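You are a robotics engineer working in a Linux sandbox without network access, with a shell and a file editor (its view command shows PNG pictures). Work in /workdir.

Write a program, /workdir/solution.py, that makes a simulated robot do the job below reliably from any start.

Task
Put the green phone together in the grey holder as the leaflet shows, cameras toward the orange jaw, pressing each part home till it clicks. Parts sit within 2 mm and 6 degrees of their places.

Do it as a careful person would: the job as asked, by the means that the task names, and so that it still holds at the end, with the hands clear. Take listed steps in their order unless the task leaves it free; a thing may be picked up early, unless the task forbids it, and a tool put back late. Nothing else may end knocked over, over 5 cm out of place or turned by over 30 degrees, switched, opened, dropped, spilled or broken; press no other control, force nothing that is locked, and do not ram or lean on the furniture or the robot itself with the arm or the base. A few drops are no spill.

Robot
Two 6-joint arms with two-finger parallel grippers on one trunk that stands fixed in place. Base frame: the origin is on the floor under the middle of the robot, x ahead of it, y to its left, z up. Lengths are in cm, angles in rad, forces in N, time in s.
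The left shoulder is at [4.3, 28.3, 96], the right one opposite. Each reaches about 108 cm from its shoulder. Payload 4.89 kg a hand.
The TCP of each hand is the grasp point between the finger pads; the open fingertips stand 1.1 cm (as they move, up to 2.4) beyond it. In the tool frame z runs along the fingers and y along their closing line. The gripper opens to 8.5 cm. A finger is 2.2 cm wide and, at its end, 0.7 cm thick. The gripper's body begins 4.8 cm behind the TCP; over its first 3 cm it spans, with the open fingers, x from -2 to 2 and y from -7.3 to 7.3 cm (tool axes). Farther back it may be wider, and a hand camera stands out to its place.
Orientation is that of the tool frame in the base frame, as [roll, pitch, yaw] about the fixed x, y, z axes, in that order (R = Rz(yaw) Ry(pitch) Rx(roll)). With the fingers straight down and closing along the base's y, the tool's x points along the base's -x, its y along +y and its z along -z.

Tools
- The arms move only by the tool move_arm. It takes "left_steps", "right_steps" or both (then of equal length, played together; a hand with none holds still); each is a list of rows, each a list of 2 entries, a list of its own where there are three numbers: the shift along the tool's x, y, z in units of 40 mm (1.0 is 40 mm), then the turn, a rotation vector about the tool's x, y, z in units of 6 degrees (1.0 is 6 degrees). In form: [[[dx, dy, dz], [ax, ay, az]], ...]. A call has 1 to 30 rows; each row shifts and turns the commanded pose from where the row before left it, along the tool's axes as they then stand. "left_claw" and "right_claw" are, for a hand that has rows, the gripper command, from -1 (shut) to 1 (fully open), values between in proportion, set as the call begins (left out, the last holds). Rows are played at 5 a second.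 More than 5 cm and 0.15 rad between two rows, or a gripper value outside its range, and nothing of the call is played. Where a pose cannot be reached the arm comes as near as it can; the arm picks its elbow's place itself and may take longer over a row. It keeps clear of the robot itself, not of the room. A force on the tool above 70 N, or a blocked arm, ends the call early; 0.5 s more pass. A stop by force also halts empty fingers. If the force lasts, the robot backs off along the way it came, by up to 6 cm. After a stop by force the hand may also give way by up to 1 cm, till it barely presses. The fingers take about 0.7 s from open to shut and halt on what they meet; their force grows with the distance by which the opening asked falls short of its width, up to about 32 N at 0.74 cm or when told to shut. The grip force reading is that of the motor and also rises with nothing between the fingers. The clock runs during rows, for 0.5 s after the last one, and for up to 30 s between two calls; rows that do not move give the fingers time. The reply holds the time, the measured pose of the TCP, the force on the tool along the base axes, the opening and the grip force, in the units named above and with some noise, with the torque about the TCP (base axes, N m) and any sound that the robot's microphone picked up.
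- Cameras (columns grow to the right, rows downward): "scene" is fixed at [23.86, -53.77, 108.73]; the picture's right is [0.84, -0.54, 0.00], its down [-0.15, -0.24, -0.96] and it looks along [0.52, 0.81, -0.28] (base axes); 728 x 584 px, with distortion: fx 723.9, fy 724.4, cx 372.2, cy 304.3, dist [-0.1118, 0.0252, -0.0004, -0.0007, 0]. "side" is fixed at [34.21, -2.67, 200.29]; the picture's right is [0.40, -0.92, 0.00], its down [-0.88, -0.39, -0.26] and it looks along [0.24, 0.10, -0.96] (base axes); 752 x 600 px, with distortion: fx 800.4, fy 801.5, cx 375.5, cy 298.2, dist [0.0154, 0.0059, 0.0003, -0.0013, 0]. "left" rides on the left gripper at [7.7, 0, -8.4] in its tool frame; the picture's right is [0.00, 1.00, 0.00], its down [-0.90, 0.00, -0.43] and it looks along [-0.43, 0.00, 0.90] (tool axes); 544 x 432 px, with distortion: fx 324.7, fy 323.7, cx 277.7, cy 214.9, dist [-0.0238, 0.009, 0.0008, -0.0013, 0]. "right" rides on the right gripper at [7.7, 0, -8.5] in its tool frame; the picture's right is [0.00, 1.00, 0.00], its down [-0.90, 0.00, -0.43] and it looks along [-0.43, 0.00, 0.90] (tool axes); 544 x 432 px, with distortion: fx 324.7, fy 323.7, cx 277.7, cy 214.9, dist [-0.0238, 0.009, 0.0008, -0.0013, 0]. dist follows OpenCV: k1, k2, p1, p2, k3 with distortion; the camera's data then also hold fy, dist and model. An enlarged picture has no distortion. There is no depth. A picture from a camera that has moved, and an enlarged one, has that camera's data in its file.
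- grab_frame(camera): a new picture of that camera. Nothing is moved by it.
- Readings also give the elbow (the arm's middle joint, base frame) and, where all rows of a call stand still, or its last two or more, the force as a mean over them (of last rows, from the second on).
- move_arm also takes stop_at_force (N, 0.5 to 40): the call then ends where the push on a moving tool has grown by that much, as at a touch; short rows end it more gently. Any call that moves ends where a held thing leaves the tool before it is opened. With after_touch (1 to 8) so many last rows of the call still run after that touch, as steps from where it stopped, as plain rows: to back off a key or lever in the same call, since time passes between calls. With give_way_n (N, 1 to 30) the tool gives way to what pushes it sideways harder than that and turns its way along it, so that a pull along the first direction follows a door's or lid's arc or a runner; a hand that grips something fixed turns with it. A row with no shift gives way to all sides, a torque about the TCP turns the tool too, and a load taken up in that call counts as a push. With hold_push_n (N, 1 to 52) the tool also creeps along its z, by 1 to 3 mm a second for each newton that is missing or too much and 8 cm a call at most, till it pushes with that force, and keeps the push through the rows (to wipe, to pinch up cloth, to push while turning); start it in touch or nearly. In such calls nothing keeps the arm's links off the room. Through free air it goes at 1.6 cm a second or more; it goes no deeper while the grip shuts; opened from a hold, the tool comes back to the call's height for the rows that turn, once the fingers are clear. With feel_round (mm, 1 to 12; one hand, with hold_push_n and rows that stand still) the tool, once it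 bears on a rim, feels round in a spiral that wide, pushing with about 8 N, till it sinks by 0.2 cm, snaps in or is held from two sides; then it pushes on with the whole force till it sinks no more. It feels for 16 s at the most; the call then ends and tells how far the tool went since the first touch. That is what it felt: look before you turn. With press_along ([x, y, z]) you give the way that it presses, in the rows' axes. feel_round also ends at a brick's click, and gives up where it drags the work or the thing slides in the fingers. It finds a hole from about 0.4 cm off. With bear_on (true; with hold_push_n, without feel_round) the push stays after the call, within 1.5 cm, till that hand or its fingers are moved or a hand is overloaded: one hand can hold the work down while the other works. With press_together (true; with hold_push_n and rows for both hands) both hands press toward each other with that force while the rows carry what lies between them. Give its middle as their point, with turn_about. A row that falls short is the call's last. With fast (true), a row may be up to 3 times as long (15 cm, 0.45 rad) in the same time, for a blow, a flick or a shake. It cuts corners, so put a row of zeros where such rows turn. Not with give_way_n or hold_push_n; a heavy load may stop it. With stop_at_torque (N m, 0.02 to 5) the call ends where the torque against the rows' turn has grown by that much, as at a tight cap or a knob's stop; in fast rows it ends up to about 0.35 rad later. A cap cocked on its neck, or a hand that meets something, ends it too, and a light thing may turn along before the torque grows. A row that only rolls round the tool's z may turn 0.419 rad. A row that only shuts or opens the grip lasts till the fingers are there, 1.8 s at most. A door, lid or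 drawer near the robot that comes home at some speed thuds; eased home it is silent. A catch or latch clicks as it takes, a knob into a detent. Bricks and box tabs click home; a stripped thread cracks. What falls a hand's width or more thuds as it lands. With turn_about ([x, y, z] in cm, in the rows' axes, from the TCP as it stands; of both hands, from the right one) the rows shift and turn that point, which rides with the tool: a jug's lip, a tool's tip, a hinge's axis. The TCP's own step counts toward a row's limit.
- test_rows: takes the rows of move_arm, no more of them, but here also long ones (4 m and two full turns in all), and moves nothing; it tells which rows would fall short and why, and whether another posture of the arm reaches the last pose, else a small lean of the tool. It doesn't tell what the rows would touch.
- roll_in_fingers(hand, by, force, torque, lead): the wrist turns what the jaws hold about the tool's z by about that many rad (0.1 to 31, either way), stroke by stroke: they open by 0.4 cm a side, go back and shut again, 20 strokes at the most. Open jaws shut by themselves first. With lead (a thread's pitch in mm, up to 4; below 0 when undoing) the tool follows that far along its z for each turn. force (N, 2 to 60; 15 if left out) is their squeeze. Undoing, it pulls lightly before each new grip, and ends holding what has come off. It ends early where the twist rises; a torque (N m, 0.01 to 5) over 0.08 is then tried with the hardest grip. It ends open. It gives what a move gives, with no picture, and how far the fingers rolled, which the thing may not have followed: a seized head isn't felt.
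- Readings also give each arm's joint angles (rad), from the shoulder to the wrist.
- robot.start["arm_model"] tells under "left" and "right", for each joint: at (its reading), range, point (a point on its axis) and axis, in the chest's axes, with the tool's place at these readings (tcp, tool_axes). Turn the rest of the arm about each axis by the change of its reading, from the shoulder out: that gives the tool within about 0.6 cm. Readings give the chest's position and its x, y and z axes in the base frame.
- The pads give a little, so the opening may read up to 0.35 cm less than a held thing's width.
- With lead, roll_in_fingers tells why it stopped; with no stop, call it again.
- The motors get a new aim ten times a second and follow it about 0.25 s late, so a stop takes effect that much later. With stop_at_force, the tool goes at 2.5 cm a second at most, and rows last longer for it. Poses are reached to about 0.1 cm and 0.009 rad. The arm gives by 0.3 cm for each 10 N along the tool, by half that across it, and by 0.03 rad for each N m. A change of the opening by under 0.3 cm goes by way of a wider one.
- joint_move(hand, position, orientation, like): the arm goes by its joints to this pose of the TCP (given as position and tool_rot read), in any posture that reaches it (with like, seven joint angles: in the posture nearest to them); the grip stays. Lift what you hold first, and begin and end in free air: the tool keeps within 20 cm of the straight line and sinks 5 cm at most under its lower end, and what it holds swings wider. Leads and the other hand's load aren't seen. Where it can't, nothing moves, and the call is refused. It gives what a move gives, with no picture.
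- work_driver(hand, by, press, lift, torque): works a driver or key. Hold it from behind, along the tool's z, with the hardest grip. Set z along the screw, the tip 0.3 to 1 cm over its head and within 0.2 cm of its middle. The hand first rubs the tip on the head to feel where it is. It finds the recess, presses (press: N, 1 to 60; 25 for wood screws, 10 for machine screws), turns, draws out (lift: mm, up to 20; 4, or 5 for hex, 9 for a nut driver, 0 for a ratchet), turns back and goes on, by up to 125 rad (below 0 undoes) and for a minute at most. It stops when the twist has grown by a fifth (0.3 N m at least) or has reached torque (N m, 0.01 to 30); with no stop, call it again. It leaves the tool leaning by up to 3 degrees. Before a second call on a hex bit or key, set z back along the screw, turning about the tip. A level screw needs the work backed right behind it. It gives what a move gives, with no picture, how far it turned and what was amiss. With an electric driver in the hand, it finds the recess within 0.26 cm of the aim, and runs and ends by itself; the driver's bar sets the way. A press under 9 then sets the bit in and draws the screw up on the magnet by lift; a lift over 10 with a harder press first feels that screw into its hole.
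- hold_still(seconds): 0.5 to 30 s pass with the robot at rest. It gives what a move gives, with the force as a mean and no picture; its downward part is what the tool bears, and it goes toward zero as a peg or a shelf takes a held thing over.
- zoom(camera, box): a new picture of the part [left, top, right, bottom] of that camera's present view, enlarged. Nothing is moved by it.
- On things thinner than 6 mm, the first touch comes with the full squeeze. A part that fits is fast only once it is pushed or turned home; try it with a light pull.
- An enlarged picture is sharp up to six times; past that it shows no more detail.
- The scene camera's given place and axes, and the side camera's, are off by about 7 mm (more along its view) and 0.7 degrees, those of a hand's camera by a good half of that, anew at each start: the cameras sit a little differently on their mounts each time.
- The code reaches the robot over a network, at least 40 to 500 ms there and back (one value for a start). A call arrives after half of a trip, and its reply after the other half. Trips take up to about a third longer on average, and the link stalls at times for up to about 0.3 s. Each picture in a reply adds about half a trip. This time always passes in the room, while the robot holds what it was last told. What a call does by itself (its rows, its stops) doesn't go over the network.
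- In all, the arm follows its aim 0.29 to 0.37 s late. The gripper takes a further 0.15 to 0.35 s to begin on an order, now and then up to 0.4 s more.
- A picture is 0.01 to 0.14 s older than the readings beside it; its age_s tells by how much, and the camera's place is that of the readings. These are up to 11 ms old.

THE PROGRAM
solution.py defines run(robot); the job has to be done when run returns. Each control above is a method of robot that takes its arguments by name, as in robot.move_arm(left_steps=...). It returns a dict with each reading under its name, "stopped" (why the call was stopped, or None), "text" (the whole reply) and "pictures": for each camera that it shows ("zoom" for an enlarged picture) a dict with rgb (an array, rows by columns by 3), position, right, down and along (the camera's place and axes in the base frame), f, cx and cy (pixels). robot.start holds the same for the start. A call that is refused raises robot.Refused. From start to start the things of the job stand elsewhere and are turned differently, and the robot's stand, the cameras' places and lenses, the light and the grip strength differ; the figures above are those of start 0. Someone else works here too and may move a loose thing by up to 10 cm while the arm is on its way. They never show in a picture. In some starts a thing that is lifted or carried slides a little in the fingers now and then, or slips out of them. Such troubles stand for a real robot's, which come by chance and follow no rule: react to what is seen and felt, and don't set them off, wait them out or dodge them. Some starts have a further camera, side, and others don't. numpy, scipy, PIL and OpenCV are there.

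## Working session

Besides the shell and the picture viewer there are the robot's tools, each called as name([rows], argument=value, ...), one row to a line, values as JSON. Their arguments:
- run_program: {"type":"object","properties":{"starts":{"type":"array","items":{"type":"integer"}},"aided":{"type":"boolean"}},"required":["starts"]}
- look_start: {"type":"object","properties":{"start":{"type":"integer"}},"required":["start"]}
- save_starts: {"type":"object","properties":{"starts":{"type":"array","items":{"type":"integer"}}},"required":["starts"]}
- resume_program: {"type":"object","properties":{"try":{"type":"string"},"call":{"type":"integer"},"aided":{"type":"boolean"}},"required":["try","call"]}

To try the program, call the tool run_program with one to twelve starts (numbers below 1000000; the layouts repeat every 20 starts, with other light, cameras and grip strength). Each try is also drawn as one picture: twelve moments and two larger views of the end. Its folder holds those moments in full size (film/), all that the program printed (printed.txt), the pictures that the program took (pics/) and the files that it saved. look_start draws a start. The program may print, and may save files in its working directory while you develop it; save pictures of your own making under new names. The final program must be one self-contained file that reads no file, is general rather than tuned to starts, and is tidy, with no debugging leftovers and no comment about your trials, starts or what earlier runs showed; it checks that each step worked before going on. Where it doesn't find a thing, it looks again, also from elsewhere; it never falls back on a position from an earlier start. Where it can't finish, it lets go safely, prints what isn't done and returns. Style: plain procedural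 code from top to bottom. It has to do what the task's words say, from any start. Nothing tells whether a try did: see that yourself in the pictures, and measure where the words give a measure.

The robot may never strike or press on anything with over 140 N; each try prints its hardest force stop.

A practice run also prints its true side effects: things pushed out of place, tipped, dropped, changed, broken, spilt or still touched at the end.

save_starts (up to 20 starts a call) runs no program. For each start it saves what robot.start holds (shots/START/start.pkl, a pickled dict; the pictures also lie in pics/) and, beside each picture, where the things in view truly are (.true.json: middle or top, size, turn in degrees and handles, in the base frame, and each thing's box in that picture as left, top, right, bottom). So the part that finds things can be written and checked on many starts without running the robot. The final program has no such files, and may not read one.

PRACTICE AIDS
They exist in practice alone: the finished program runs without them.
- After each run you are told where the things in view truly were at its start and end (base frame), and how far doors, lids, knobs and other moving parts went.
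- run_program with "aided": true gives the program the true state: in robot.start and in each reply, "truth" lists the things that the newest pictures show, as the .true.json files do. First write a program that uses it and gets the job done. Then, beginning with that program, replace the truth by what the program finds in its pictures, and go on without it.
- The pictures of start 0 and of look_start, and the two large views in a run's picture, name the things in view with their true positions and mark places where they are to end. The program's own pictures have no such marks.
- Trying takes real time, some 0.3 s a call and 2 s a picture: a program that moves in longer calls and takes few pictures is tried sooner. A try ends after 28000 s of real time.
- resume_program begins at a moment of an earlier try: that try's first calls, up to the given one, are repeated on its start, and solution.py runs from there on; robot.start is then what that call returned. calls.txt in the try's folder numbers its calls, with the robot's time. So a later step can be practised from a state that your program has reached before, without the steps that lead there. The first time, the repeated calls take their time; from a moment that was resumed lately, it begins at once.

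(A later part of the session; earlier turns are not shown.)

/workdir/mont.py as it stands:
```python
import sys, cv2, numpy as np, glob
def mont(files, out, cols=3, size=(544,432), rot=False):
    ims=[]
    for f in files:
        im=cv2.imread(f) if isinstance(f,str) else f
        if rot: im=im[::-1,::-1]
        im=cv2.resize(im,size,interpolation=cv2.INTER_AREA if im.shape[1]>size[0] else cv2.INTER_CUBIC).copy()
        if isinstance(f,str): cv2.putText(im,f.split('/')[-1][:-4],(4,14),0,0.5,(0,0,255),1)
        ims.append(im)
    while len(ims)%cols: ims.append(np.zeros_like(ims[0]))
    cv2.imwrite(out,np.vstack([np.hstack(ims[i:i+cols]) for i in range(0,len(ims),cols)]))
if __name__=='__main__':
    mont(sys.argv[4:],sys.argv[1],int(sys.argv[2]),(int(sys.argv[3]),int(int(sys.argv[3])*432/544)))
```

resume_program(try="008_start1", call=52, aided=true)

```text
start 1: the program ran to its end; ended at 407 s after 299 calls; force stops 0; side effects: none; picture: runs/016_start1/film.png
truly, at the start (base frame, cm): bare phone frame middle [68.1, 12.0, 75.5], turned -90.0 degrees; main board middle [62.9, -13.8, 75.4], turned -92.0 degrees; main camera middle [73.9, -13.4, 75.5], turned -92.0 degrees; earpiece middle [68.3, -23.8, 75.4], turned -92.0 degrees; wide camera middle [68.5, -18.4, 75.5], turned -92.0 degrees; usb board middle [73.5, -24.0, 75.4], turned -92.0 degrees; vibration motor middle [73.7, -18.6, 75.4], turned -92.0 degrees; loudspeaker middle [68.7, -13.2, 75.5], turned -92.0 degrees; slim battery middle [75.4, 20.5, 75.4], turned -90.0 degrees; board cover middle [62.6, -21.8, 75.3], turned -92.0 degrees; port cover middle [57.6, -18.0, 75.3], turned -92.0 degrees; green back shell middle [62.4, 20.4, 75.0], turned -90.0 degrees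; small parts mat middle [65.9, -18.3, 74.6], turned -92.0 degrees; large parts mat middle [68.1, 16.2, 74.6], turned -90.0 degrees; red tape gun middle [72.4, 40.4, 76.9], turned 10.0 degrees; green phone leaflet middle [90.8, 4.2, 88.5], turned -86.0 degrees
truly, at the end (base frame, cm): bare phone frame middle [70.0, 0.0, 76.3], turned -90.0 degrees; main board middle [73.8, -0.9, 76.5], turned -91.0 degrees; main camera middle [75.4, 1.8, 76.6], turned -90.0 degrees; earpiece middle [75.8, -0.1, 76.6], turned -91.0 degrees; wide camera middle [73.8, 1.8, 76.6], turned -90.0 degrees; usb board middle [64.4, 1.1, 76.5], turned -89.0 degrees; vibration motor middle [65.6, 1.6, 76.6], turned -90.0 degrees; loudspeaker middle [64.9, -1.6, 76.6], turned -90.0 degrees; slim battery middle [69.3, 0.0, 76.6], turned -90.0 degrees; board cover middle [73.8, -0.9, 76.8], turned -90.0 degrees; port cover middle [64.4, 1.1, 76.8], turned -95.0 degrees; green back shell middle [70.0, 0.0, 76.8], turned -90.0 degrees; large parts mat middle [68.1, 16.2, 74.6], turned -90.0 degrees; small parts mat middle [65.9, -18.3, 74.6], turned -92.0 degrees; green phone leaflet middle [90.8, 4.2, 88.5], turned -86.0 degrees; red tape gun middle [72.4, 40.4, 76.9], turned 10.0 degrees
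truly, parts that move: brown return carton right bottom flap turns from 90 (shut) to 0 (open) degrees: -0 at the start, -0 to -0 on the way, -0 at the end; brown return carton back bottom flap turns from 90 (shut) to 0 (open) degrees: 0 at the start, 0 to 0 on the way, 0 at the end; light switch rocker turns from -7 (shut) to 7 (open) degrees: 7 at the start, 7 to 7 on the way, 7 at the end
l [ 0.063 -0.001 -4.49 ] n 131 152
   off [-0.008  0.004  0.051]
   truth {'name': 'port cover', 'centre': [64.4, 1.1, 76.8], 'size': [3.0, 1.1, 0.2], 'yaw': -95.0, 'tilt': 0, 'foot_top_z': [76.7, 76.9]}
===== green back shell
before green back shell [62.5   20.391 74.526] [-0.   -0.    0.24] tool [ 0.059 -0.075 -4.644] n 162 174
settled (3) l t 373.3 at [62.44 20.45 76.68] err [-0.06  0.06 -0.06] F [-0.2 -0.2 -0.7] M [0.03, -0.02, 0.0] w 6.83 0.1 
up l t 378.3 at [62.44 20.45 79.22] err [-0.14  0.09  0.1 ] F [0.02 0.24 0.28] M [-0.03, 0.01, 0.02] w 5.79 24.0 
held green back shell [62.378 20.536 77.287] [0.41 1.22 0.01] tool [-0.057  0.08  -1.934] n 114 172
above (5) l t 386.1 at [70.   -0.1  78.81] err [-0.01 -0.01 -0.  ] F [ 0.5  1.  -0.6] M [0.02, 0.04, -0.01] w 5.79 23.9 
touch l t 387.5 at [69.98 -0.07 78.62] err [-0.07  0.08  0.68] F [0.6 1.3 0.9] M [0.02, 0.05, -0.07] w 5.79 24.2 stopped in row 4 (left hand): 
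   part over its place [-0.036  0.024  0.41 ]
press held l t 388.9 at [69.97 -0.03 78.57] err [-0.01  0.04  0.75] F [1.1 2.1 1.4] M [0.06, 0.1, -0.07] w 5.79 24.2 stopped in row 5 (left hand): 
press held l t 390.7 at [69.99  0.01 78.41] err [0.02 0.04 0.64] F [ 1.1  3.1 -0.5] M [-0.24, 0.03, 0.01] w 5.79 24.5 heard: snap | stopped in row 6 (left hand): 
   part over its place [-0.03   0.091  0.199]
open l t 393.2 at [69.99  0.02 78.41] err [0.   0.01 0.  ] F [-0.06  0.05  0.1 ] M [0.05, -0.02, 0.01] w 6.12 0.1 
left green back shell [69.996 -0.017 76.31 ] [ 0.04 -0.08  0.31] tool [-0.075  0.13  -4.209] n 160 174
   off [ 0.008 -0.004  0.034]
press 3 l t 398.8 at [69.95 -0.1  79.48] err [-0.04 -0.09  0.73] F [ 0.3 -0.3 -0.3] M [0.02, 0.0, -0.01] w 0.02 34.0 stopped in row 7 (left hand): 
   over -0.07
press 6 l t 400.2 at [69.95 -0.1  79.48] err [0.  0.  1.2] F [1.1 0.9 0.1] M [0.0, 0.01, -0.01] w 0.02 33.8 stopped in row 4 (left hand): 
   over -0.07
press 10 l t 401.9 at [69.95 -0.1  79.48] err [0.  0.  1.2] F [0.1 0.  1.2] M [-0.03, -0.01, -0.05] w 0.02 33.8 stopped in row 6 (left hand): 
   over -0.07
press 15 l t 404.1 at [69.95 -0.11 79.48] err [ 0.   -0.01  1.2 ] F [ 0.6 -1.1  1.4] M [-0.03, 0.01, 0.0] w 0.02 33.8 stopped in row 8 (left hand): 
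   over -0.07
pressed green back shell [69.995 -0.027 76.3  ] [-0.01  0.07  0.33] tool [ 0.035 -0.016 -5.17 ] n 163 174
   off [ 0.007 -0.014  0.025]
   truth {'name': 'green back shell', 'centre': [70.0, 0.0, 76.8], 'size': [5.8, 13.0, 0.8], 'yaw': -90.0, 'tilt': 0, 'foot_top_z': [76.4, 77.1]}
```

```bash
cd /workdir; sed -E 's/ M \[[^]]*\]//; s/stopped in row [0-9]+ \((right|left) hand\):/STOP/; s/.size.: \[[^]]*\], //' runs/016_start1/printed.txt | cut -c1-170
```

```text
===== main board
before main board [ 62.927 -13.831  75.28 ] [ 0.    0.   -2.21] tool [ 0.101  0.169 -4.16 ] n 267 374
settled (2) r t 67.2 at [ 62.96 -13.86  77.38] err [ 0.03 -0.03 -0.03] F [-0.4 -0.9  0.2] w 4.46 0.0 
up r t 72.6 at [ 62.93 -14.04  79.88] err [-0.13 -0.32 -0.26] F [-0.47  0.13  0.31] w 3.45 22.9 
held main board [ 62.932 -14.066  77.66 ] [-0.4   2.31 -2.24] tool [ 0.003 -0.022 -2.22 ] n 182 311
above (5) r t 81.1 at [73.7  -0.91 79.26] err [-0.01 -0.03  0.01] F [ 0.6 -0.2  0.5] w 3.45 23.3 
touch r t 82.7 at [73.73 -0.83 78.95] err [-0.17 -0.18  0.44] F [ 0.3 -0.3  0.2] w 3.45 23.1 STOP
   part over its place [0.018 0.052 0.303]
open r t 84.0 at [73.73 -0.83 78.95] err [0. 0. 0.] F [-0.08 -0.19  0.27] w 3.77 0.1 
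left main board [73.767 -0.905 76.595] [-0.48 -4.54 -0.54] tool [-0.127 -0.064 -4.343] n 257 374
   off [-0.04  -0.017  0.166]
press 3 r t 89.5 at [73.83 -0.91 79.06] err [ 0.02 -0.02  0.81] F [0.2 0.3 1. ] w 0.0 34.1 heard: snap | STOP
   over 0.01
pressed main board [73.839 -0.905 76.472] [ 0.32  2.58 -0.69] tool [ 0.099 -0.029 -4.608] n 240 374
   off [ 0.032 -0.017  0.042]
   truth {'name': 'main board', 'centre': [73.8, -0.9, 76.5], 'yaw': -91.0, 'tilt': 0, 'foot_top_z': [76.4, 76.7]}
===== earpiece
before earpiece [ 68.326 -23.84   75.211] [ 0.   0.  -2.2] tool [-0.089 -0.04  -4.449] n 142 142
settled (1) r t 96.8 at [ 68.29 -23.86  77.67] err [-0.04 -0.02 -0.03] F [ 0.4 -0.2 -0.4] w 2.8 0.0 
up r t 102.1 at [ 68.27 -23.84  80.3 ] err [ 0.04  0.05 -0.02] F [-0.12  0.04  0.49] w 1.8 23.3 
held earpiece [ 68.336 -23.846  77.884] [ 0.45  0.56 -2.57] tool [ 0.052 -0.002 -2.417] n 115 115
above (4) r t 109.1 at [75.63 -0.07 79.44] err [-0.04 -0.02  0.06] F [0.8 0.2 0.3] w 1.8 23.8 
touch r t 110.7 at [75.62 -0.07 79.09] err [-0.04  0.04  0.59] F [0.8 0.4 0.1] w 1.8 23.3 STOP
   part over its place [-0.045 -0.02   0.314]
open r t 112.4 at [75.6  -0.14 79.1 ] err [-0.02 -0.07  0.01] F [0.15 0.22 0.34] w 2.11 0.0 
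left earpiece [75.657 -0.108 76.576] [-0.88  3.92 -0.78] tool [-0.003  0.19  -4.443] n 89 142
   off [-0.098 -0.036  0.215]
press 3 r t 117.7 at [75.74 -0.11 79.31] err [-0.02 -0.04  0.91] F [-0.7  0.   0.6] w 0.01 33.4 heard: snap | STOP
   over 0.11
pressed earpiece [75.686 -0.093 76.535] [-0.31  2.24 -0.86] tool [-0.016 -0.027 -4.546] n 120 142
   off [-0.069 -0.021  0.174]
   truth {'name': 'earpiece', 'centre': [75.8, -0.1, 76.6], 'yaw': -91.0, 'tilt': 0, 'foot_top_z': [76.4, 76.8]}
===== main camera
before main camera [ 73.933 -13.45   75.316] [ 0.   -0.   -2.21] tool [-0.006 -0.074 -4.204] n 143 182
settled (2) r t 125.5 at [ 73.91 -13.45  77.78] err [-0.02  0.    0.02] F [0.3 0.  0.5] w 2.51 0.1 
up r t 131.3 at [ 73.86 -13.32  80.15] err [-0.05  0.16 -0.21] F [-0.19 -0.11  0.2 ] w 1.49 23.2 
held main camera [ 73.927 -13.338  77.609] [ 0.34 -1.05 -1.7 ] tool [ 0.073 -0.012 -2.541] n 120 132
above (5) r t 139.4 at [75.47  1.77 79.64] err [ 0.08 -0.07  0.03] F [-0.1  0.8  0.1] w 1.49 23.4 
touch r t 141.2 at [75.47  1.74 79.21] err [ 0.08 -0.08  0.42] F [-0.6 -0.8  1.7] w 1.49 23.1 STOP
   part over its place [ 0.087 -0.111  0.202]
open r t 142.5 at [75.38  1.82 79.24] err [-0.09  0.08  0.03] F [-0.01  0.03  0.04] w 1.82 0.0 
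left main camera [75.416  1.769 76.604] [ 0.05 -0.37  0.23] tool [ 0.211 -0.101 -4.725] n 151 182
   off [ 0.002 -0.042  0.138]
press 3 r t 147.9 at [75.27  1.82 79.31] err [-0.14  0.01  0.81] F [-0.2  1.   1.1] w 0.0 34.0 heard: snap | STOP
   over 0.01
pressed main camera [75.405  1.784 76.476] [ 0.16 -0.34  0.26] tool [ 0.034 -0.068 -4.884] n 177 182
   off [-0.009 -0.026  0.01 ]
   truth {'name': 'main camera', 'centre': [75.4, 1.8, 76.6], 'yaw': -90.0, 'tilt': 0, 'foot_top_z': [76.4, 76.9]}
===== wide camera
before wide camera [ 68.561 -18.432  75.213] [ 0.    0.   -2.16] tool [-0.009  0.07  -4.297] n 184 184
settled (3) r t 157.7 at [ 68.25 -18.41  77.82] err [0.04 0.01 0.11] F [ 0.2  0.4 -0.1] w 2.47 0.0 
up r t 163.7 at [ 68.23 -18.4   80.24] err [ 0.08 -0.   -0.1 ] F [-0.22  0.11  0.31] w 1.52 23.7 
held wide camera [ 68.552 -18.405  77.658] [ 1.21 -0.01 -2.22] tool [ 0.312  0.009 -2.584] n 145 145
above (5) r t 172.2 at [73.6   1.81 79.55] err [ 0.11 -0.05  0.01] F [ 0.2  0.7 -1.1] w 1.52 23.7 
touch r t 173.8 at [73.62  1.84 79.27] err [0.13 0.03 0.56] F [-0.7  0.4  0.3] w 1.52 22.7 STOP
   part over its place [ 0.143 -0.018  0.326]
open r t 175.1 at [73.62  1.85 79.27] err [0.   0.01 0.  ] F [-0.06 -0.04  0.18] w 1.87 0.0 
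left wide camera [73.706  1.845 76.671] [0.04 1.07 0.14] tool [ 0.102 -0.041 -4.662] n 168 184
   off [-0.101  0.035  0.308]
press 3 r t 180.5 at [73.29  1.85 79.26] err [-0.07  0.04  0.81] F [0.2 0.1 1.1] w 0.0 33.7 heard: snap | STOP
   over 0.01
pressed wide camera [73.627  1.815 76.646] [-0.21  1.39  0.02] tool [ 0.342 -0.109 -4.565] n 127 185
   off [-0.18   0.006  0.283]
   truth {'name': 'wide camera', 'centre': [73.8, 1.8, 76.6], 'yaw': -90.0, 'tilt': 0, 'foot_top_z': [76.4, 76.9]}
===== usb board
before usb board [ 73.568 -24.041  75.25 ] [ 0.   -0.   -2.34] tool [-0.105 -0.278 -4.49 ] n 145 159
settled (1) r t 188.0 at [ 73.6  -24.06  77.42] err [ 0.03 -0.02 -0.02] F [ 0.4 -0.9 -0.1] w 4.0 0.1 
up r t 193.4 at [ 73.51 -24.04  79.86] err [-0.01  0.15 -0.09] F [-0.52 -0.06  0.38] w 2.96 24.0 
held usb board [ 73.484 -24.056  77.673] [-0.62 -0.21 -1.49] tool [-0.032 -0.018 -2.187] n 109 125
above (1) r t 197.7 at [64.37  1.1  79.14] err [-0.01  0.01 -0.05] F [-0.1  0.  -0.3] w 2.96 23.4 
touch r t 199.1 at [64.38  1.1  78.98] err [-0.01  0.03  0.8 ] F [-0.2 -0.8  0.9] w 2.96 23.9 STOP
   part over its place [0.003 0.018 0.393]
open r t 200.3 at [64.38  1.1  78.98] err [0. 0. 0.] F [ 0.04 -0.03  0.07] w 3.29 0.0 
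left usb board [64.333  1.039 76.519] [-0.99 -1.81  0.37] tool [-0.017 -0.106 -4.38 ] n 129 164
   off [-0.013 -0.054  0.12 ]
press 3 r t 205.7 at [64.34  1.03 79.05] err [-0.01 -0.06  0.8 ] F [0.1 0.6 0.1] w 0.02 33.7 heard: snap | STOP
   over -0.0
pressed usb board [64.541  1.102 76.136] [0.1  5.23 1.47] tool [ 0.231 -0.016 -4.844] n 99 161
   off [ 0.196  0.009 -0.264]
   truth {'name': 'usb board', 'centre': [64.4, 1.1, 76.5], 'yaw': -89.0, 'tilt': 0, 'foot_top_z': [76.4, 76.7]}
===== vibration motor
before vibration motor [ 73.741 -18.67   75.27 ] [ 0.    0.   -2.23] tool [-0.062  0.043 -4.42 ] n 159 159
settled (2) r t 213.8 at [ 73.75 -18.63  77.61] err [ 0.01  0.04 -0.06] F [-0.7  1.2  0.3] w 3.01 0.1 
up r t 219.2 at [ 73.73 -18.67  80.13] err [0.13 0.02 0.04] F [-0.2  -0.07  0.25] w 1.97 23.4 
held vibration motor [ 73.76  -18.697  77.752] [-0.07  0.57 -1.91] tool [ 0.031 -0.018 -2.378] n 113 115
above (2) r t 224.1 at [65.52  1.58 79.37] err [-0.02 -0.04 -0.03] F [-0.7 -1.4  0.2] w 1.97 23.6 
touch r t 225.9 at [65.54  1.58 79.09] err [ 0.09 -0.03  0.51] F [-0.9 -0.3 -1.2] w 1.97 23.4 STOP
   part over its place [ 0.001 -0.04   0.293]
open r t 227.4 at [65.54  1.58 79.1 ] err [0.   0.   0.01] F [-0.06  0.04  0.24] w 2.31 0.1 
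left vibration motor [65.593  1.561 76.603] [-0.04  2.57  0.49] tool [-0.006 -0.092 -4.417] n 146 159
   off [-0.004 -0.033  0.183]
press 3 r t 232.7 at [65.58  1.68 79.21] err [-0.02  0.09  0.86] F [ 0.3 -0.5  1.3] w 0.02 34.0 heard: snap | STOP
   over 0.06
pressed vibration motor [65.552  1.593 76.466] [-0.02  0.89  0.38] tool [ 0.063  0.004 -4.635] n 152 159
   off [-0.045 -0.001  0.046]
   truth {'name': 'vibration motor', 'centre': [65.6, 1.6, 76.6], 'yaw': -90.0, 'tilt': 0, 'foot_top_z': [76.4, 76.8]}
===== loudspeaker
before loudspeaker [ 68.762 -13.255  75.258] [-0.   -0.   -2.21] tool [ 0.124  0.207 -4.492] n 507 507
settled (1) r t 239.7 at [ 68.77 -13.26  77.74] err [ 0.01 -0.   -0.  ] F [ 0.2  0.  -0.3] w 3.01 0.0 
up r t 245.0 at [ 68.78 -13.25  80.25] err [-0.09 -0.13  0.01] F [-0.37  0.03  0.3 ] w 1.98 22.9 
held loudspeaker [ 68.734 -13.265  77.755] [ 0.13 -0.11 -2.  ] tool [-0.045 -0.013 -2.495] n 437 437
above (3) r t 250.6 at [64.95 -1.6  79.54] err [-0.04 -0.02  0.04] F [-0.2  0.   0.4] w 1.98 23.0 
touch r t 252.4 at [64.95 -1.57 79.07] err [ 0.05 -0.04  0.42] F [ 0.9 -0.2  2.3] w 1.98 23.3 STOP
   part over its place [-0.034  0.012  0.167]
open r t 253.9 at [64.86 -1.55 79.08] err [-0.09  0.02  0.01] F [0.86 0.01 0.68] w 2.31 0.1 
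left loudspeaker [64.952 -1.581 76.541] [-0.08 -2.77 -0.08] tool [ 0.072  0.085 -4.468] n 414 540
   off [0.012 0.023 0.134]
press 3 r t 259.3 at [64.95 -1.62 79.28] err [ 0.01 -0.02  0.83] F [ 0.2 -0.7  1.2] w 0.01 33.6 heard: snap | STOP
   over 0.03
pressed loudspeaker [64.968 -1.616 76.392] [ 0.16 -0.23  0.01] tool [-0.002 -0.029 -4.858] n 475 507
   off [ 0.029 -0.013 -0.016]
   truth {'name': 'loudspeaker', 'centre': [64.9, -1.6, 76.6], 'yaw': -90.0, 'tilt': 0, 'foot_top_z': [76.4, 76.9]}
===== slim battery
before slim battery [75.446 20.471 75.26 ] [-0.   -0.    0.29] tool [ 0.006  0.254 -4.3  ] n 480 480
settled (1) l t 272.2 at [75.48 20.42 77.49] err [ 0.03 -0.05  0.03] F [-0.5  0.1  1. ] w 5.48 0.0 
up l t 277.4 at [75.5  20.52 79.97] err [-0.04 -0.07 -0.06] F [-0.28 -0.16 -0.06] w 4.54 22.9 
held slim battery [75.489 20.535 77.71 ] [-0.09  0.01  0.61] tool [-0.011  0.012 -2.26 ] n 428 432
above (1) l t 281.5 at [69.28 -0.06 79.25] err [-0.02 -0.03 -0.02] F [-0.5 -0.1 -0.9] w 4.54 22.8 
touch l t 283.1 at [69.34 -0.01 78.79] err [-0.07 -0.06  0.51] F [-0.2  0.6  1. ] w 4.54 23.4 STOP 
   part over its place [0.041 0.019 0.119]
press held l t 284.4 at [69.3  -0.01 78.66] err [-0.04  0.    0.67] F [-1.4  0.8  0.9] w 4.54 22.8 heard: snap | STOP 
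press held l t 285.9 at [69.3  -0.01 78.65] err [0.   0.   0.79] F [-1.  -1.1  1.3] w 4.54 23.6 STOP 
   part over its place [ 0.001  0.019 -0.021]
open l t 287.2 at [69.42 -0.02 78.66] err [ 0.12 -0.01  0.01] F [-0.53  0.08  0.11] w 4.81 0.0 
left slim battery [69.275 -0.011 76.408] [ 0.06 -0.04  0.07] tool [-0.085  0.122 -4.172] n 480 480
   off [-0.013  0.002 -0.003]
press 3 l t 293.2 at [69.41 -0.   79.21] err [0.12 0.01 0.81] F [0.1 0.  0.4] w 0.01 35.0 STOP 
   over 0.01
press 6 l t 294.6 at [69.4  -0.   79.21] err [-0.01  0.    1.2 ] F [ 0.5 -0.2  0.3] w 0.01 34.6 STOP 
   over 0.01
press 10 l t 296.3 at [69.4   0.01 79.21] err [0.   0.01 1.2 ] F [ 0.4 -1.1  0.5] w 0.01 35.3 STOP 
   over 0.01
press 15 l t 298.2 at [69.41  0.03 79.21] err [0.01 0.02 1.2 ] F [ 0.4 -0.3  2.4] w 0.01 34.3 STOP 
   over 0.01
pressed slim battery [69.301 -0.018 76.418] [ 0.01 -0.07  0.07] tool [ 0.021  0.084 -4.742] n 480 480
   off [ 0.013 -0.005  0.008]
   truth {'name': 'slim battery', 'centre': [69.3, 0.0, 76.6], 'yaw': -90.0, 'tilt': 0, 'foot_top_z': [76.4, 76.8]}
===== board cover
before board cover [ 62.626 -21.831  75.247] [ 0.    0.   -2.23] tool [ 0.02  -0.036 -4.083] n 226 226
settled (2) r t 311.6 at [ 62.64 -21.86  77.34] err [ 0.01 -0.03 -0.03] F [ 0.1 -0.5  0.1] w 4.43 0.0 
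up r t 317.8 at [ 62.63 -21.86  79.77] err [ 0.07  0.08 -0.42] F [-0.23 -0.22  0.14] w 3.41 23.0 
held board cover [ 62.611 -21.875  77.643] [-0.19 -0.25 -2.08] tool [-0.012 -0.008 -2.127] n 162 162
above (5) r t 325.6 at [73.83 -0.89 79.46] err [-0.   -0.01  0.04] F [ 0.5 -0.4  0.6] w 3.41 23.5 
touch r t 327.1 at [73.84 -0.9  79.26] err [0.11 0.04 0.25] F [ 0.  -0.2 -0.2] w 3.41 23.5 STOP
   part over its place [ 0.011 -0.027  0.436]
open r t 328.8 at [73.84 -0.9  79.26] err [0. 0. 0.] F [ 0.06 -0.25  0.14] w 3.77 0.0 
left board cover [73.78  -0.929 76.866] [0.09 0.07 0.24] tool [-0.047 -0.003 -4.405] n 226 226
   off [-0.027 -0.041  0.169]
press 3 r t 334.4 at [73.79 -0.87 79.28] err [-0.02  0.02  0.83] F [-0.2 -0.2  0.5] w 0.01 34.0 heard: snap | STOP
   over 0.03
pressed board cover [73.805 -0.919 76.747] [0.1  0.14 0.26] tool [ 0.005 -0.062 -4.573] n 226 226
   off [-0.001 -0.031  0.05 ]
   truth {'name': 'board cover', 'centre': [73.8, -0.9, 76.8], 'yaw': -90.0, 'tilt': 0, 'foot_top_z': [76.7, 76.9]}
===== port cover
before port cover [ 57.517 -18.033  75.31 ] [ 0.   -0.   -2.31] tool [-0.074  0.104 -4.48 ] n 141 152
settled (1) r t 341.7 at [ 57.5  -18.06  77.44] err [-0.02 -0.03  0.03] F [ 0.2 -1.1 -0.4] w 3.91 0.0 
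up r t 347.3 at [ 57.42 -18.03  79.9 ] err [-0.04 -0.04 -0.  ] F [-0.33  0.    0.47] w 2.95 23.1 
held port cover [ 57.425 -18.072  77.895] [-1.69 -0.2   1.92] tool [ 0.003 -0.028 -2.005] n 95 109
above (1) r t 351.4 at [64.37  1.08 79.32] err [ 0.02  0.01 -0.04] F [ 0.2  0.1 -0.1] w 2.95 23.0 
touch r t 352.6 at [64.38  1.07 79.28] err [-0.04  0.04  0.79] F [ 0.  -0.1  0.6] w 2.95 23.8 STOP
   part over its place [ 0.034 -0.007  0.515]
open r t 353.9 at [64.38  1.07 79.28] err [0. 0. 0.] F [-0.04 -0.08  0.14] w 3.33 0.0 
left port cover [64.297  1.05  76.876] [ 0.66 -0.67 -4.69] tool [-0.053 -0.106 -4.433] n 135 152
   off [-0.048 -0.043  0.117]
press 3 r t 359.4 at [64.4   1.06 79.28] err [ 0.05 -0.03  0.83] F [0.6 0.5 0.6] w 0.0 33.8 heard: snap | STOP
   over 0.03
pressed port cover [64.337  1.097 76.81 ] [ 0.33 -0.31 -4.77] tool [ 0.063 -0.001 -4.49 ] n 131 152
   off [-0.008  0.004  0.051]
   truth {'name': 'port cover', 'centre': [64.4, 1.1, 76.8], 'yaw': -95.0, 'tilt': 0, 'foot_top_z': [76.7, 76.9]}
===== green back shell
before green back shell [62.5   20.391 74.526] [-0.   -0.    0.24] tool [ 0.059 -0.075 -4.644] n 162 174
settled (3) l t 373.3 at [62.44 20.45 76.68] err [-0.06  0.06 -0.06] F [-0.2 -0.2 -0.7] w 6.83 0.1 
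up l t 378.3 at [62.44 20.45 79.22] err [-0.14  0.09  0.1 ] F [0.02 0.24 0.28] w 5.79 24.0 
held green back shell [62.378 20.536 77.287] [0.41 1.22 0.01] tool [-0.057  0.08  -1.934] n 114 172
above (5) l t 386.1 at [70.   -0.1  78.81] err [-0.01 -0.01 -0.  ] F [ 0.5  1.  -0.6] w 5.79 23.9 
touch l t 387.5 at [69.98 -0.07 78.62] err [-0.07  0.08  0.68] F [0.6 1.3 0.9] w 5.79 24.2 STOP 
   part over its place [-0.036  0.024  0.41 ]
press held l t 388.9 at [69.97 -0.03 78.57] err [-0.01  0.04  0.75] F [1.1 2.1 1.4] w 5.79 24.2 STOP 
press held l t 390.7 at [69.99  0.01 78.41] err [0.02 0.04 0.64] F [ 1.1  3.1 -0.5] w 5.79 24.5 heard: snap | STOP 
   part over its place [-0.03   0.091  0.199]
open l t 393.2 at [69.99  0.02 78.41] err [0.   0.01 0.  ] F [-0.06  0.05  0.1 ] w 6.12 0.1 
left green back shell [69.996 -0.017 76.31 ] [ 0.04 -0.08  0.31] tool [-0.075  0.13  -4.209] n 160 174
   off [ 0.008 -0.004  0.034]
press 3 l t 398.8 at [69.95 -0.1  79.48] err [-0.04 -0.09  0.73] F [ 0.3 -0.3 -0.3] w 0.02 34.0 STOP 
   over -0.07
press 6 l t 400.2 at [69.95 -0.1  79.48] err [0.  0.  1.2] F [1.1 0.9 0.1] w 0.02 33.8 STOP 
   over -0.07
press 10 l t 401.9 at [69.95 -0.1  79.48] err [0.  0.  1.2] F [0.1 0.  1.2] w 0.02 33.8 STOP 
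   over -0.07
press 15 l t 404.1 at [69.95 -0.11 79.48] err [ 0.   -0.01  1.2 ] F [ 0.6 -1.1  1.4] w 0.02 33.8 STOP 
   over -0.07
pressed green back shell [69.995 -0.027 76.3  ] [-0.01  0.07  0.33] tool [ 0.035 -0.016 -5.17 ] n 163 174
   off [ 0.007 -0.014  0.025]
   truth {'name': 'green back shell', 'centre': [70.0, 0.0, 76.8], 'yaw': -90.0, 'tilt': 0, 'foot_top_z': [76.4, 77.1]}
```

```bash
cd /workdir && ls runs/016_start1 | head -5; python mont.py my/m1.png 4 420 runs/016_start1/fit{02,06,10,14,18,22,34,38}.png runs/016_start1/fit{07,08,15,16,19,20,39,40}.png runs/016_start1/fit{41,42,43,44}.png
```

```text
calls.txt
film
film.png
fit01.png
fit02.png
```

View /workdir/my/m1.png

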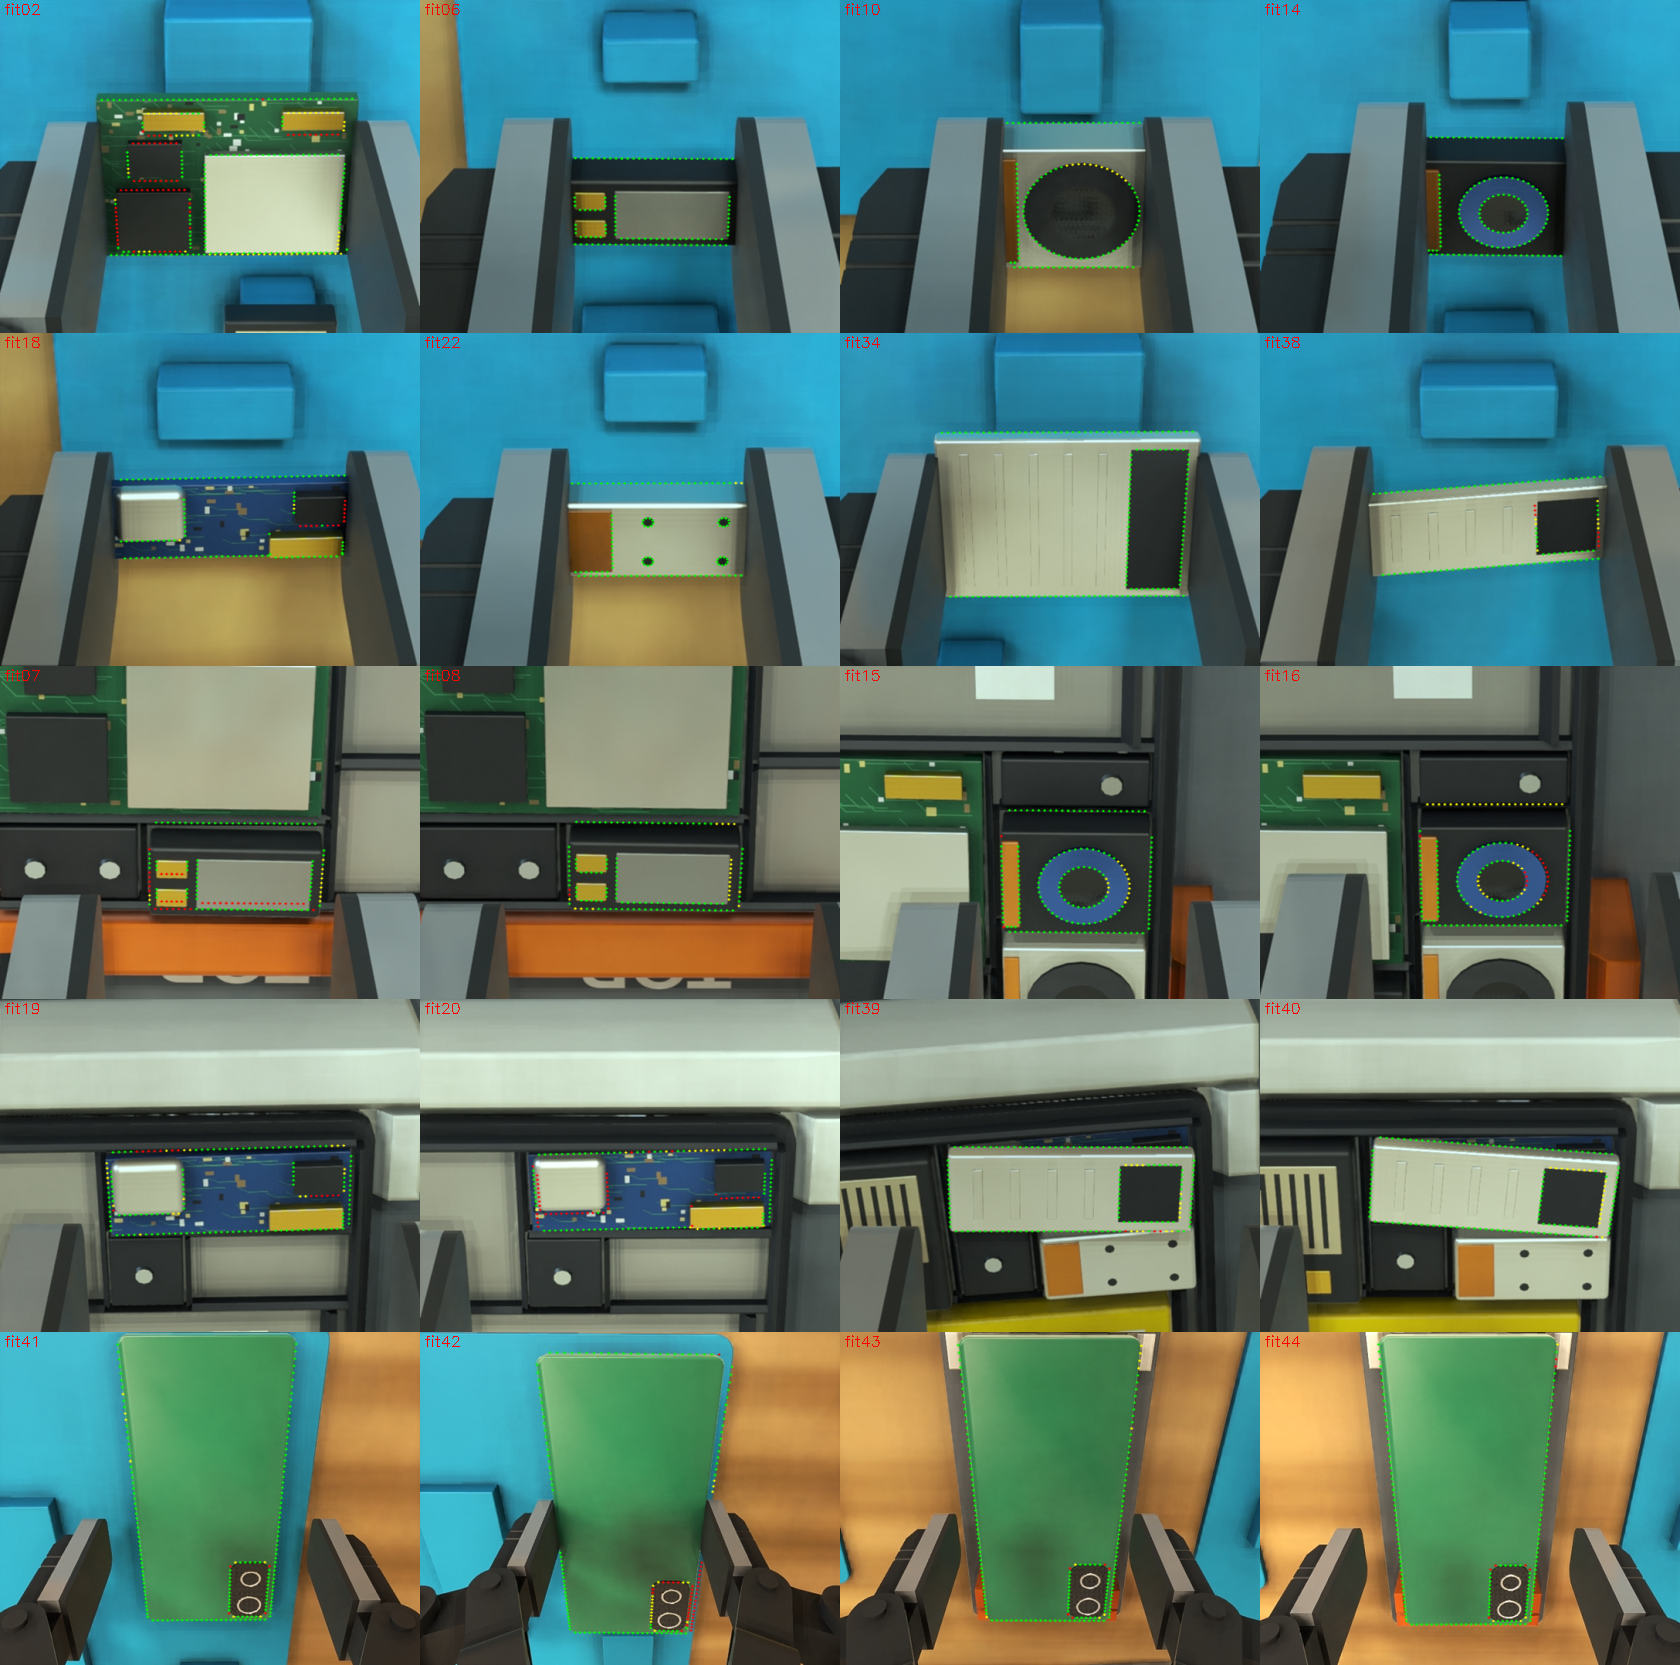

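```bash
cd /workdir; ls; ls runs; echo; cat lib2.py
```

```text
an3.py
an3b.py
an4.py
an5.py
an6.py
ba1.py
core1.py
exp1.py
exp10.py
exp11.py
exp12.py
exp2.py
exp3.py
exp4.py
exp5.py
exp6.py
exp7.py
exp8.py
exp9.py
fit1.py
fit2.py
fit3.py
gen_models.py
lib0.py
lib1.py
lib2.py
m_lit.py
models0.py
models1.py
mont.py
my
offl.py
pics
runs
shots
solution.py
start0
vis0.py
vis2.py
002_start2
003_start2
004_start1
005_start1
006_start1
007_start1
008_start1
009_start1
010_start1
011_start1
012_start1
013_start1
014_start1
015_start1
016_start1

import numpy as np, cv2, pickle, time
from scipy.spatial.transform import Rotation
np.set_printoptions(suppress=True, linewidth=200, precision=3)
inv = np.linalg.inv
def placed(position=(0, 0, 0), yaw=0.0, pitch=0.0, roll=0.0):
    T = np.eye(4)
    T[:3, :3] = Rotation.from_euler('xyz', [roll, pitch, yaw], degrees=True).as_matrix()
    T[:3, 3] = position
    return T
def apply(T, P): return np.asarray(P, float) @ T[:3, :3].T + T[:3, 3]
def lifted(T, dz):
    T = T.copy(); T[2, 3] += dz; return T
DOWN = np.diag([-1., 1., -1., 1.])
NOMINAL = np.eye(4); NOMINAL[:3, :3] = np.array([[0, 1, 0], [-.9026, 0, -.4305], [-.4305, 0, .9026]]).T; NOMINAL[:3, 3] = [7.7, 0, -8.45]
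ZERO = [[0, 0, 0], [0, 0, 0]]
LOG = []
def tip(w): return 2.43 - 5.7 * (1 - np.sqrt(1 - ((w - 1.16) / 11.4) ** 2))
def claw_for(w): return float(np.clip(w / 4.26 - 1, -1, 1))
def note(hand, r):
    s = hand['side']
    hand['pose'] = np.eye(4); hand['pose'][:3, :3] = Rotation.from_euler('xyz', r[s + '_tool_rot']).as_matrix(); hand['pose'][:3, 3] = r[s + '_position']
    hand['opening'] = r[s + '_opening']; hand['force'] = np.array(r.get(s + '_mean force', r[s + '_wrist_force'])); hand['reply'] = r
def make_hand(robot, side):
    h = dict(robot=robot, side=side); note(h, robot.start); h['aim'] = h['pose'].copy(); return h
KNOWN = None
def say(hand, tag, goal=None):
    r = hand['reply']; s = hand['side']
    extra = [l for l in r['text'].split('\n') if not l.startswith(tuple(a + b for a in ('left', 'right') for b in ('_position', '_tool_rot', '_wrist_force', '_mean force', '_ft_torque', '_opening', '_grasp_force', '_joint angles', '_elbow', ' joints allow')) + ('time:', 'chest position', 'chest axes'))]
    print(tag, s[0], 't', r['time'], 'at', hand['pose'][:3, 3], '' if goal is None else 'err %s' % (hand['pose'][:3, 3] - goal[:3, 3]).round(2), 'F', hand['force'], 'M', r[s + '_ft_torque'], 'w', hand['opening'], r[s + '_grasp_force'], ' | '.join(e[:30] if e.startswith('stopped in') and 'as much' in e else e for e in extra)[:300])
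def move(hand, goal, width=None, stride=4.0, still=0, tag=None, **kw):
    start = hand['aim']; s = hand['side']
    turn = Rotation.from_matrix(start[:3, :3].T @ goal[:3, :3]).as_rotvec(); shift = goal[:3, 3] - start[:3, 3]
    n = max(1, int(np.ceil(max(np.linalg.norm(shift) / stride, np.linalg.norm(turn) / .14))))
    rows = [[((start[:3, :3] @ Rotation.from_rotvec(turn * i / n).as_matrix()).T @ shift / n / 4).tolist(), (turn / n / np.radians(6)).tolist()] for i in range(n)] + [ZERO] * still
    a = {s + '_steps': rows}
    if width is not None: a[s + '_claw'] = claw_for(width)
    r = hand['robot'].move_arm(**a, **kw); note(hand, r)
    hand['aim'] = goal.copy()
    if r['stopped'] or 'hold_push_n' in kw: hand['aim'][:3, 3] = hand['pose'][:3, 3]
    if tag: say(hand, tag, goal)
    return r
def grip(hand, width, tag=None, still=0): return move(hand, hand['aim'], width, tag=tag, still=still)
def settle(hand, goal, tol=.035, tries=6, tag=None):
    for i in range(tries):
        e = goal[:3, 3] - hand['pose'][:3, 3]
        if abs(e[:2]).max() < tol and abs(e[2]) < .07: break
        T = hand['aim'].copy(); T[:3, 3] += e * .8; move(hand, T)
    if tag: say(hand, tag + ' (%d)' % i, goal)
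def snap(hand, P, size, tag):
    d = apply(inv(hand['pose'] @ NOMINAL), P); u, v = np.array([277.7, 214.9]) + 324.7 * d[:2] / d[2]
    w = min(max(92, size * 324.7 / d[2]), 543); hh = w * 432 / 544
    l = np.clip(u - w / 2, 0, 544 - w); t = np.clip(v - hh / 2, 0, 432 - hh)
    z = hand['robot'].zoom(camera=hand['side'], box=[int(l), int(t), int(l + w), int(t + hh)])
    LOG.append(dict(tag=tag, pic=z['pictures']['zoom'], read={k: v for k, v in hand['reply'].items() if k not in ('pictures', 'truth')}, hand=hand['side'], truth=z.get('truth')))
def scene_snap(robot, P, size, tag, cam={}):
    if not cam: cam.update((robot.start['pictures'] if 'scene' in robot.start['pictures'] else robot.grab_frame(camera='scene')['pictures'])['scene'])
    d = np.array(P) - cam['position']; z = d @ cam['along']; u, v = cam['cx'] + cam['f'] * (d @ cam['right']) / z, cam['cy'] + cam['f'] * (d @ cam['down']) / z
    w = max(122, size * cam['f'] / z); hh = w * .8
    z = robot.zoom(camera='scene', box=[int(u - w / 2), int(v - hh / 2), int(u + w / 2), int(v + hh / 2)])
    LOG.append(dict(tag=tag, pic=z['pictures']['zoom'], hand='scene', truth=z.get('truth')))
def truth(name):
    for t in LOG[-1]['truth'] or []:
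        if t['name'] == name: print('   truth', {k: v for k, v in t.items() if k != 'box'})
def dump(): pickle.dump(LOG, open('log.pkl', 'wb'))
```

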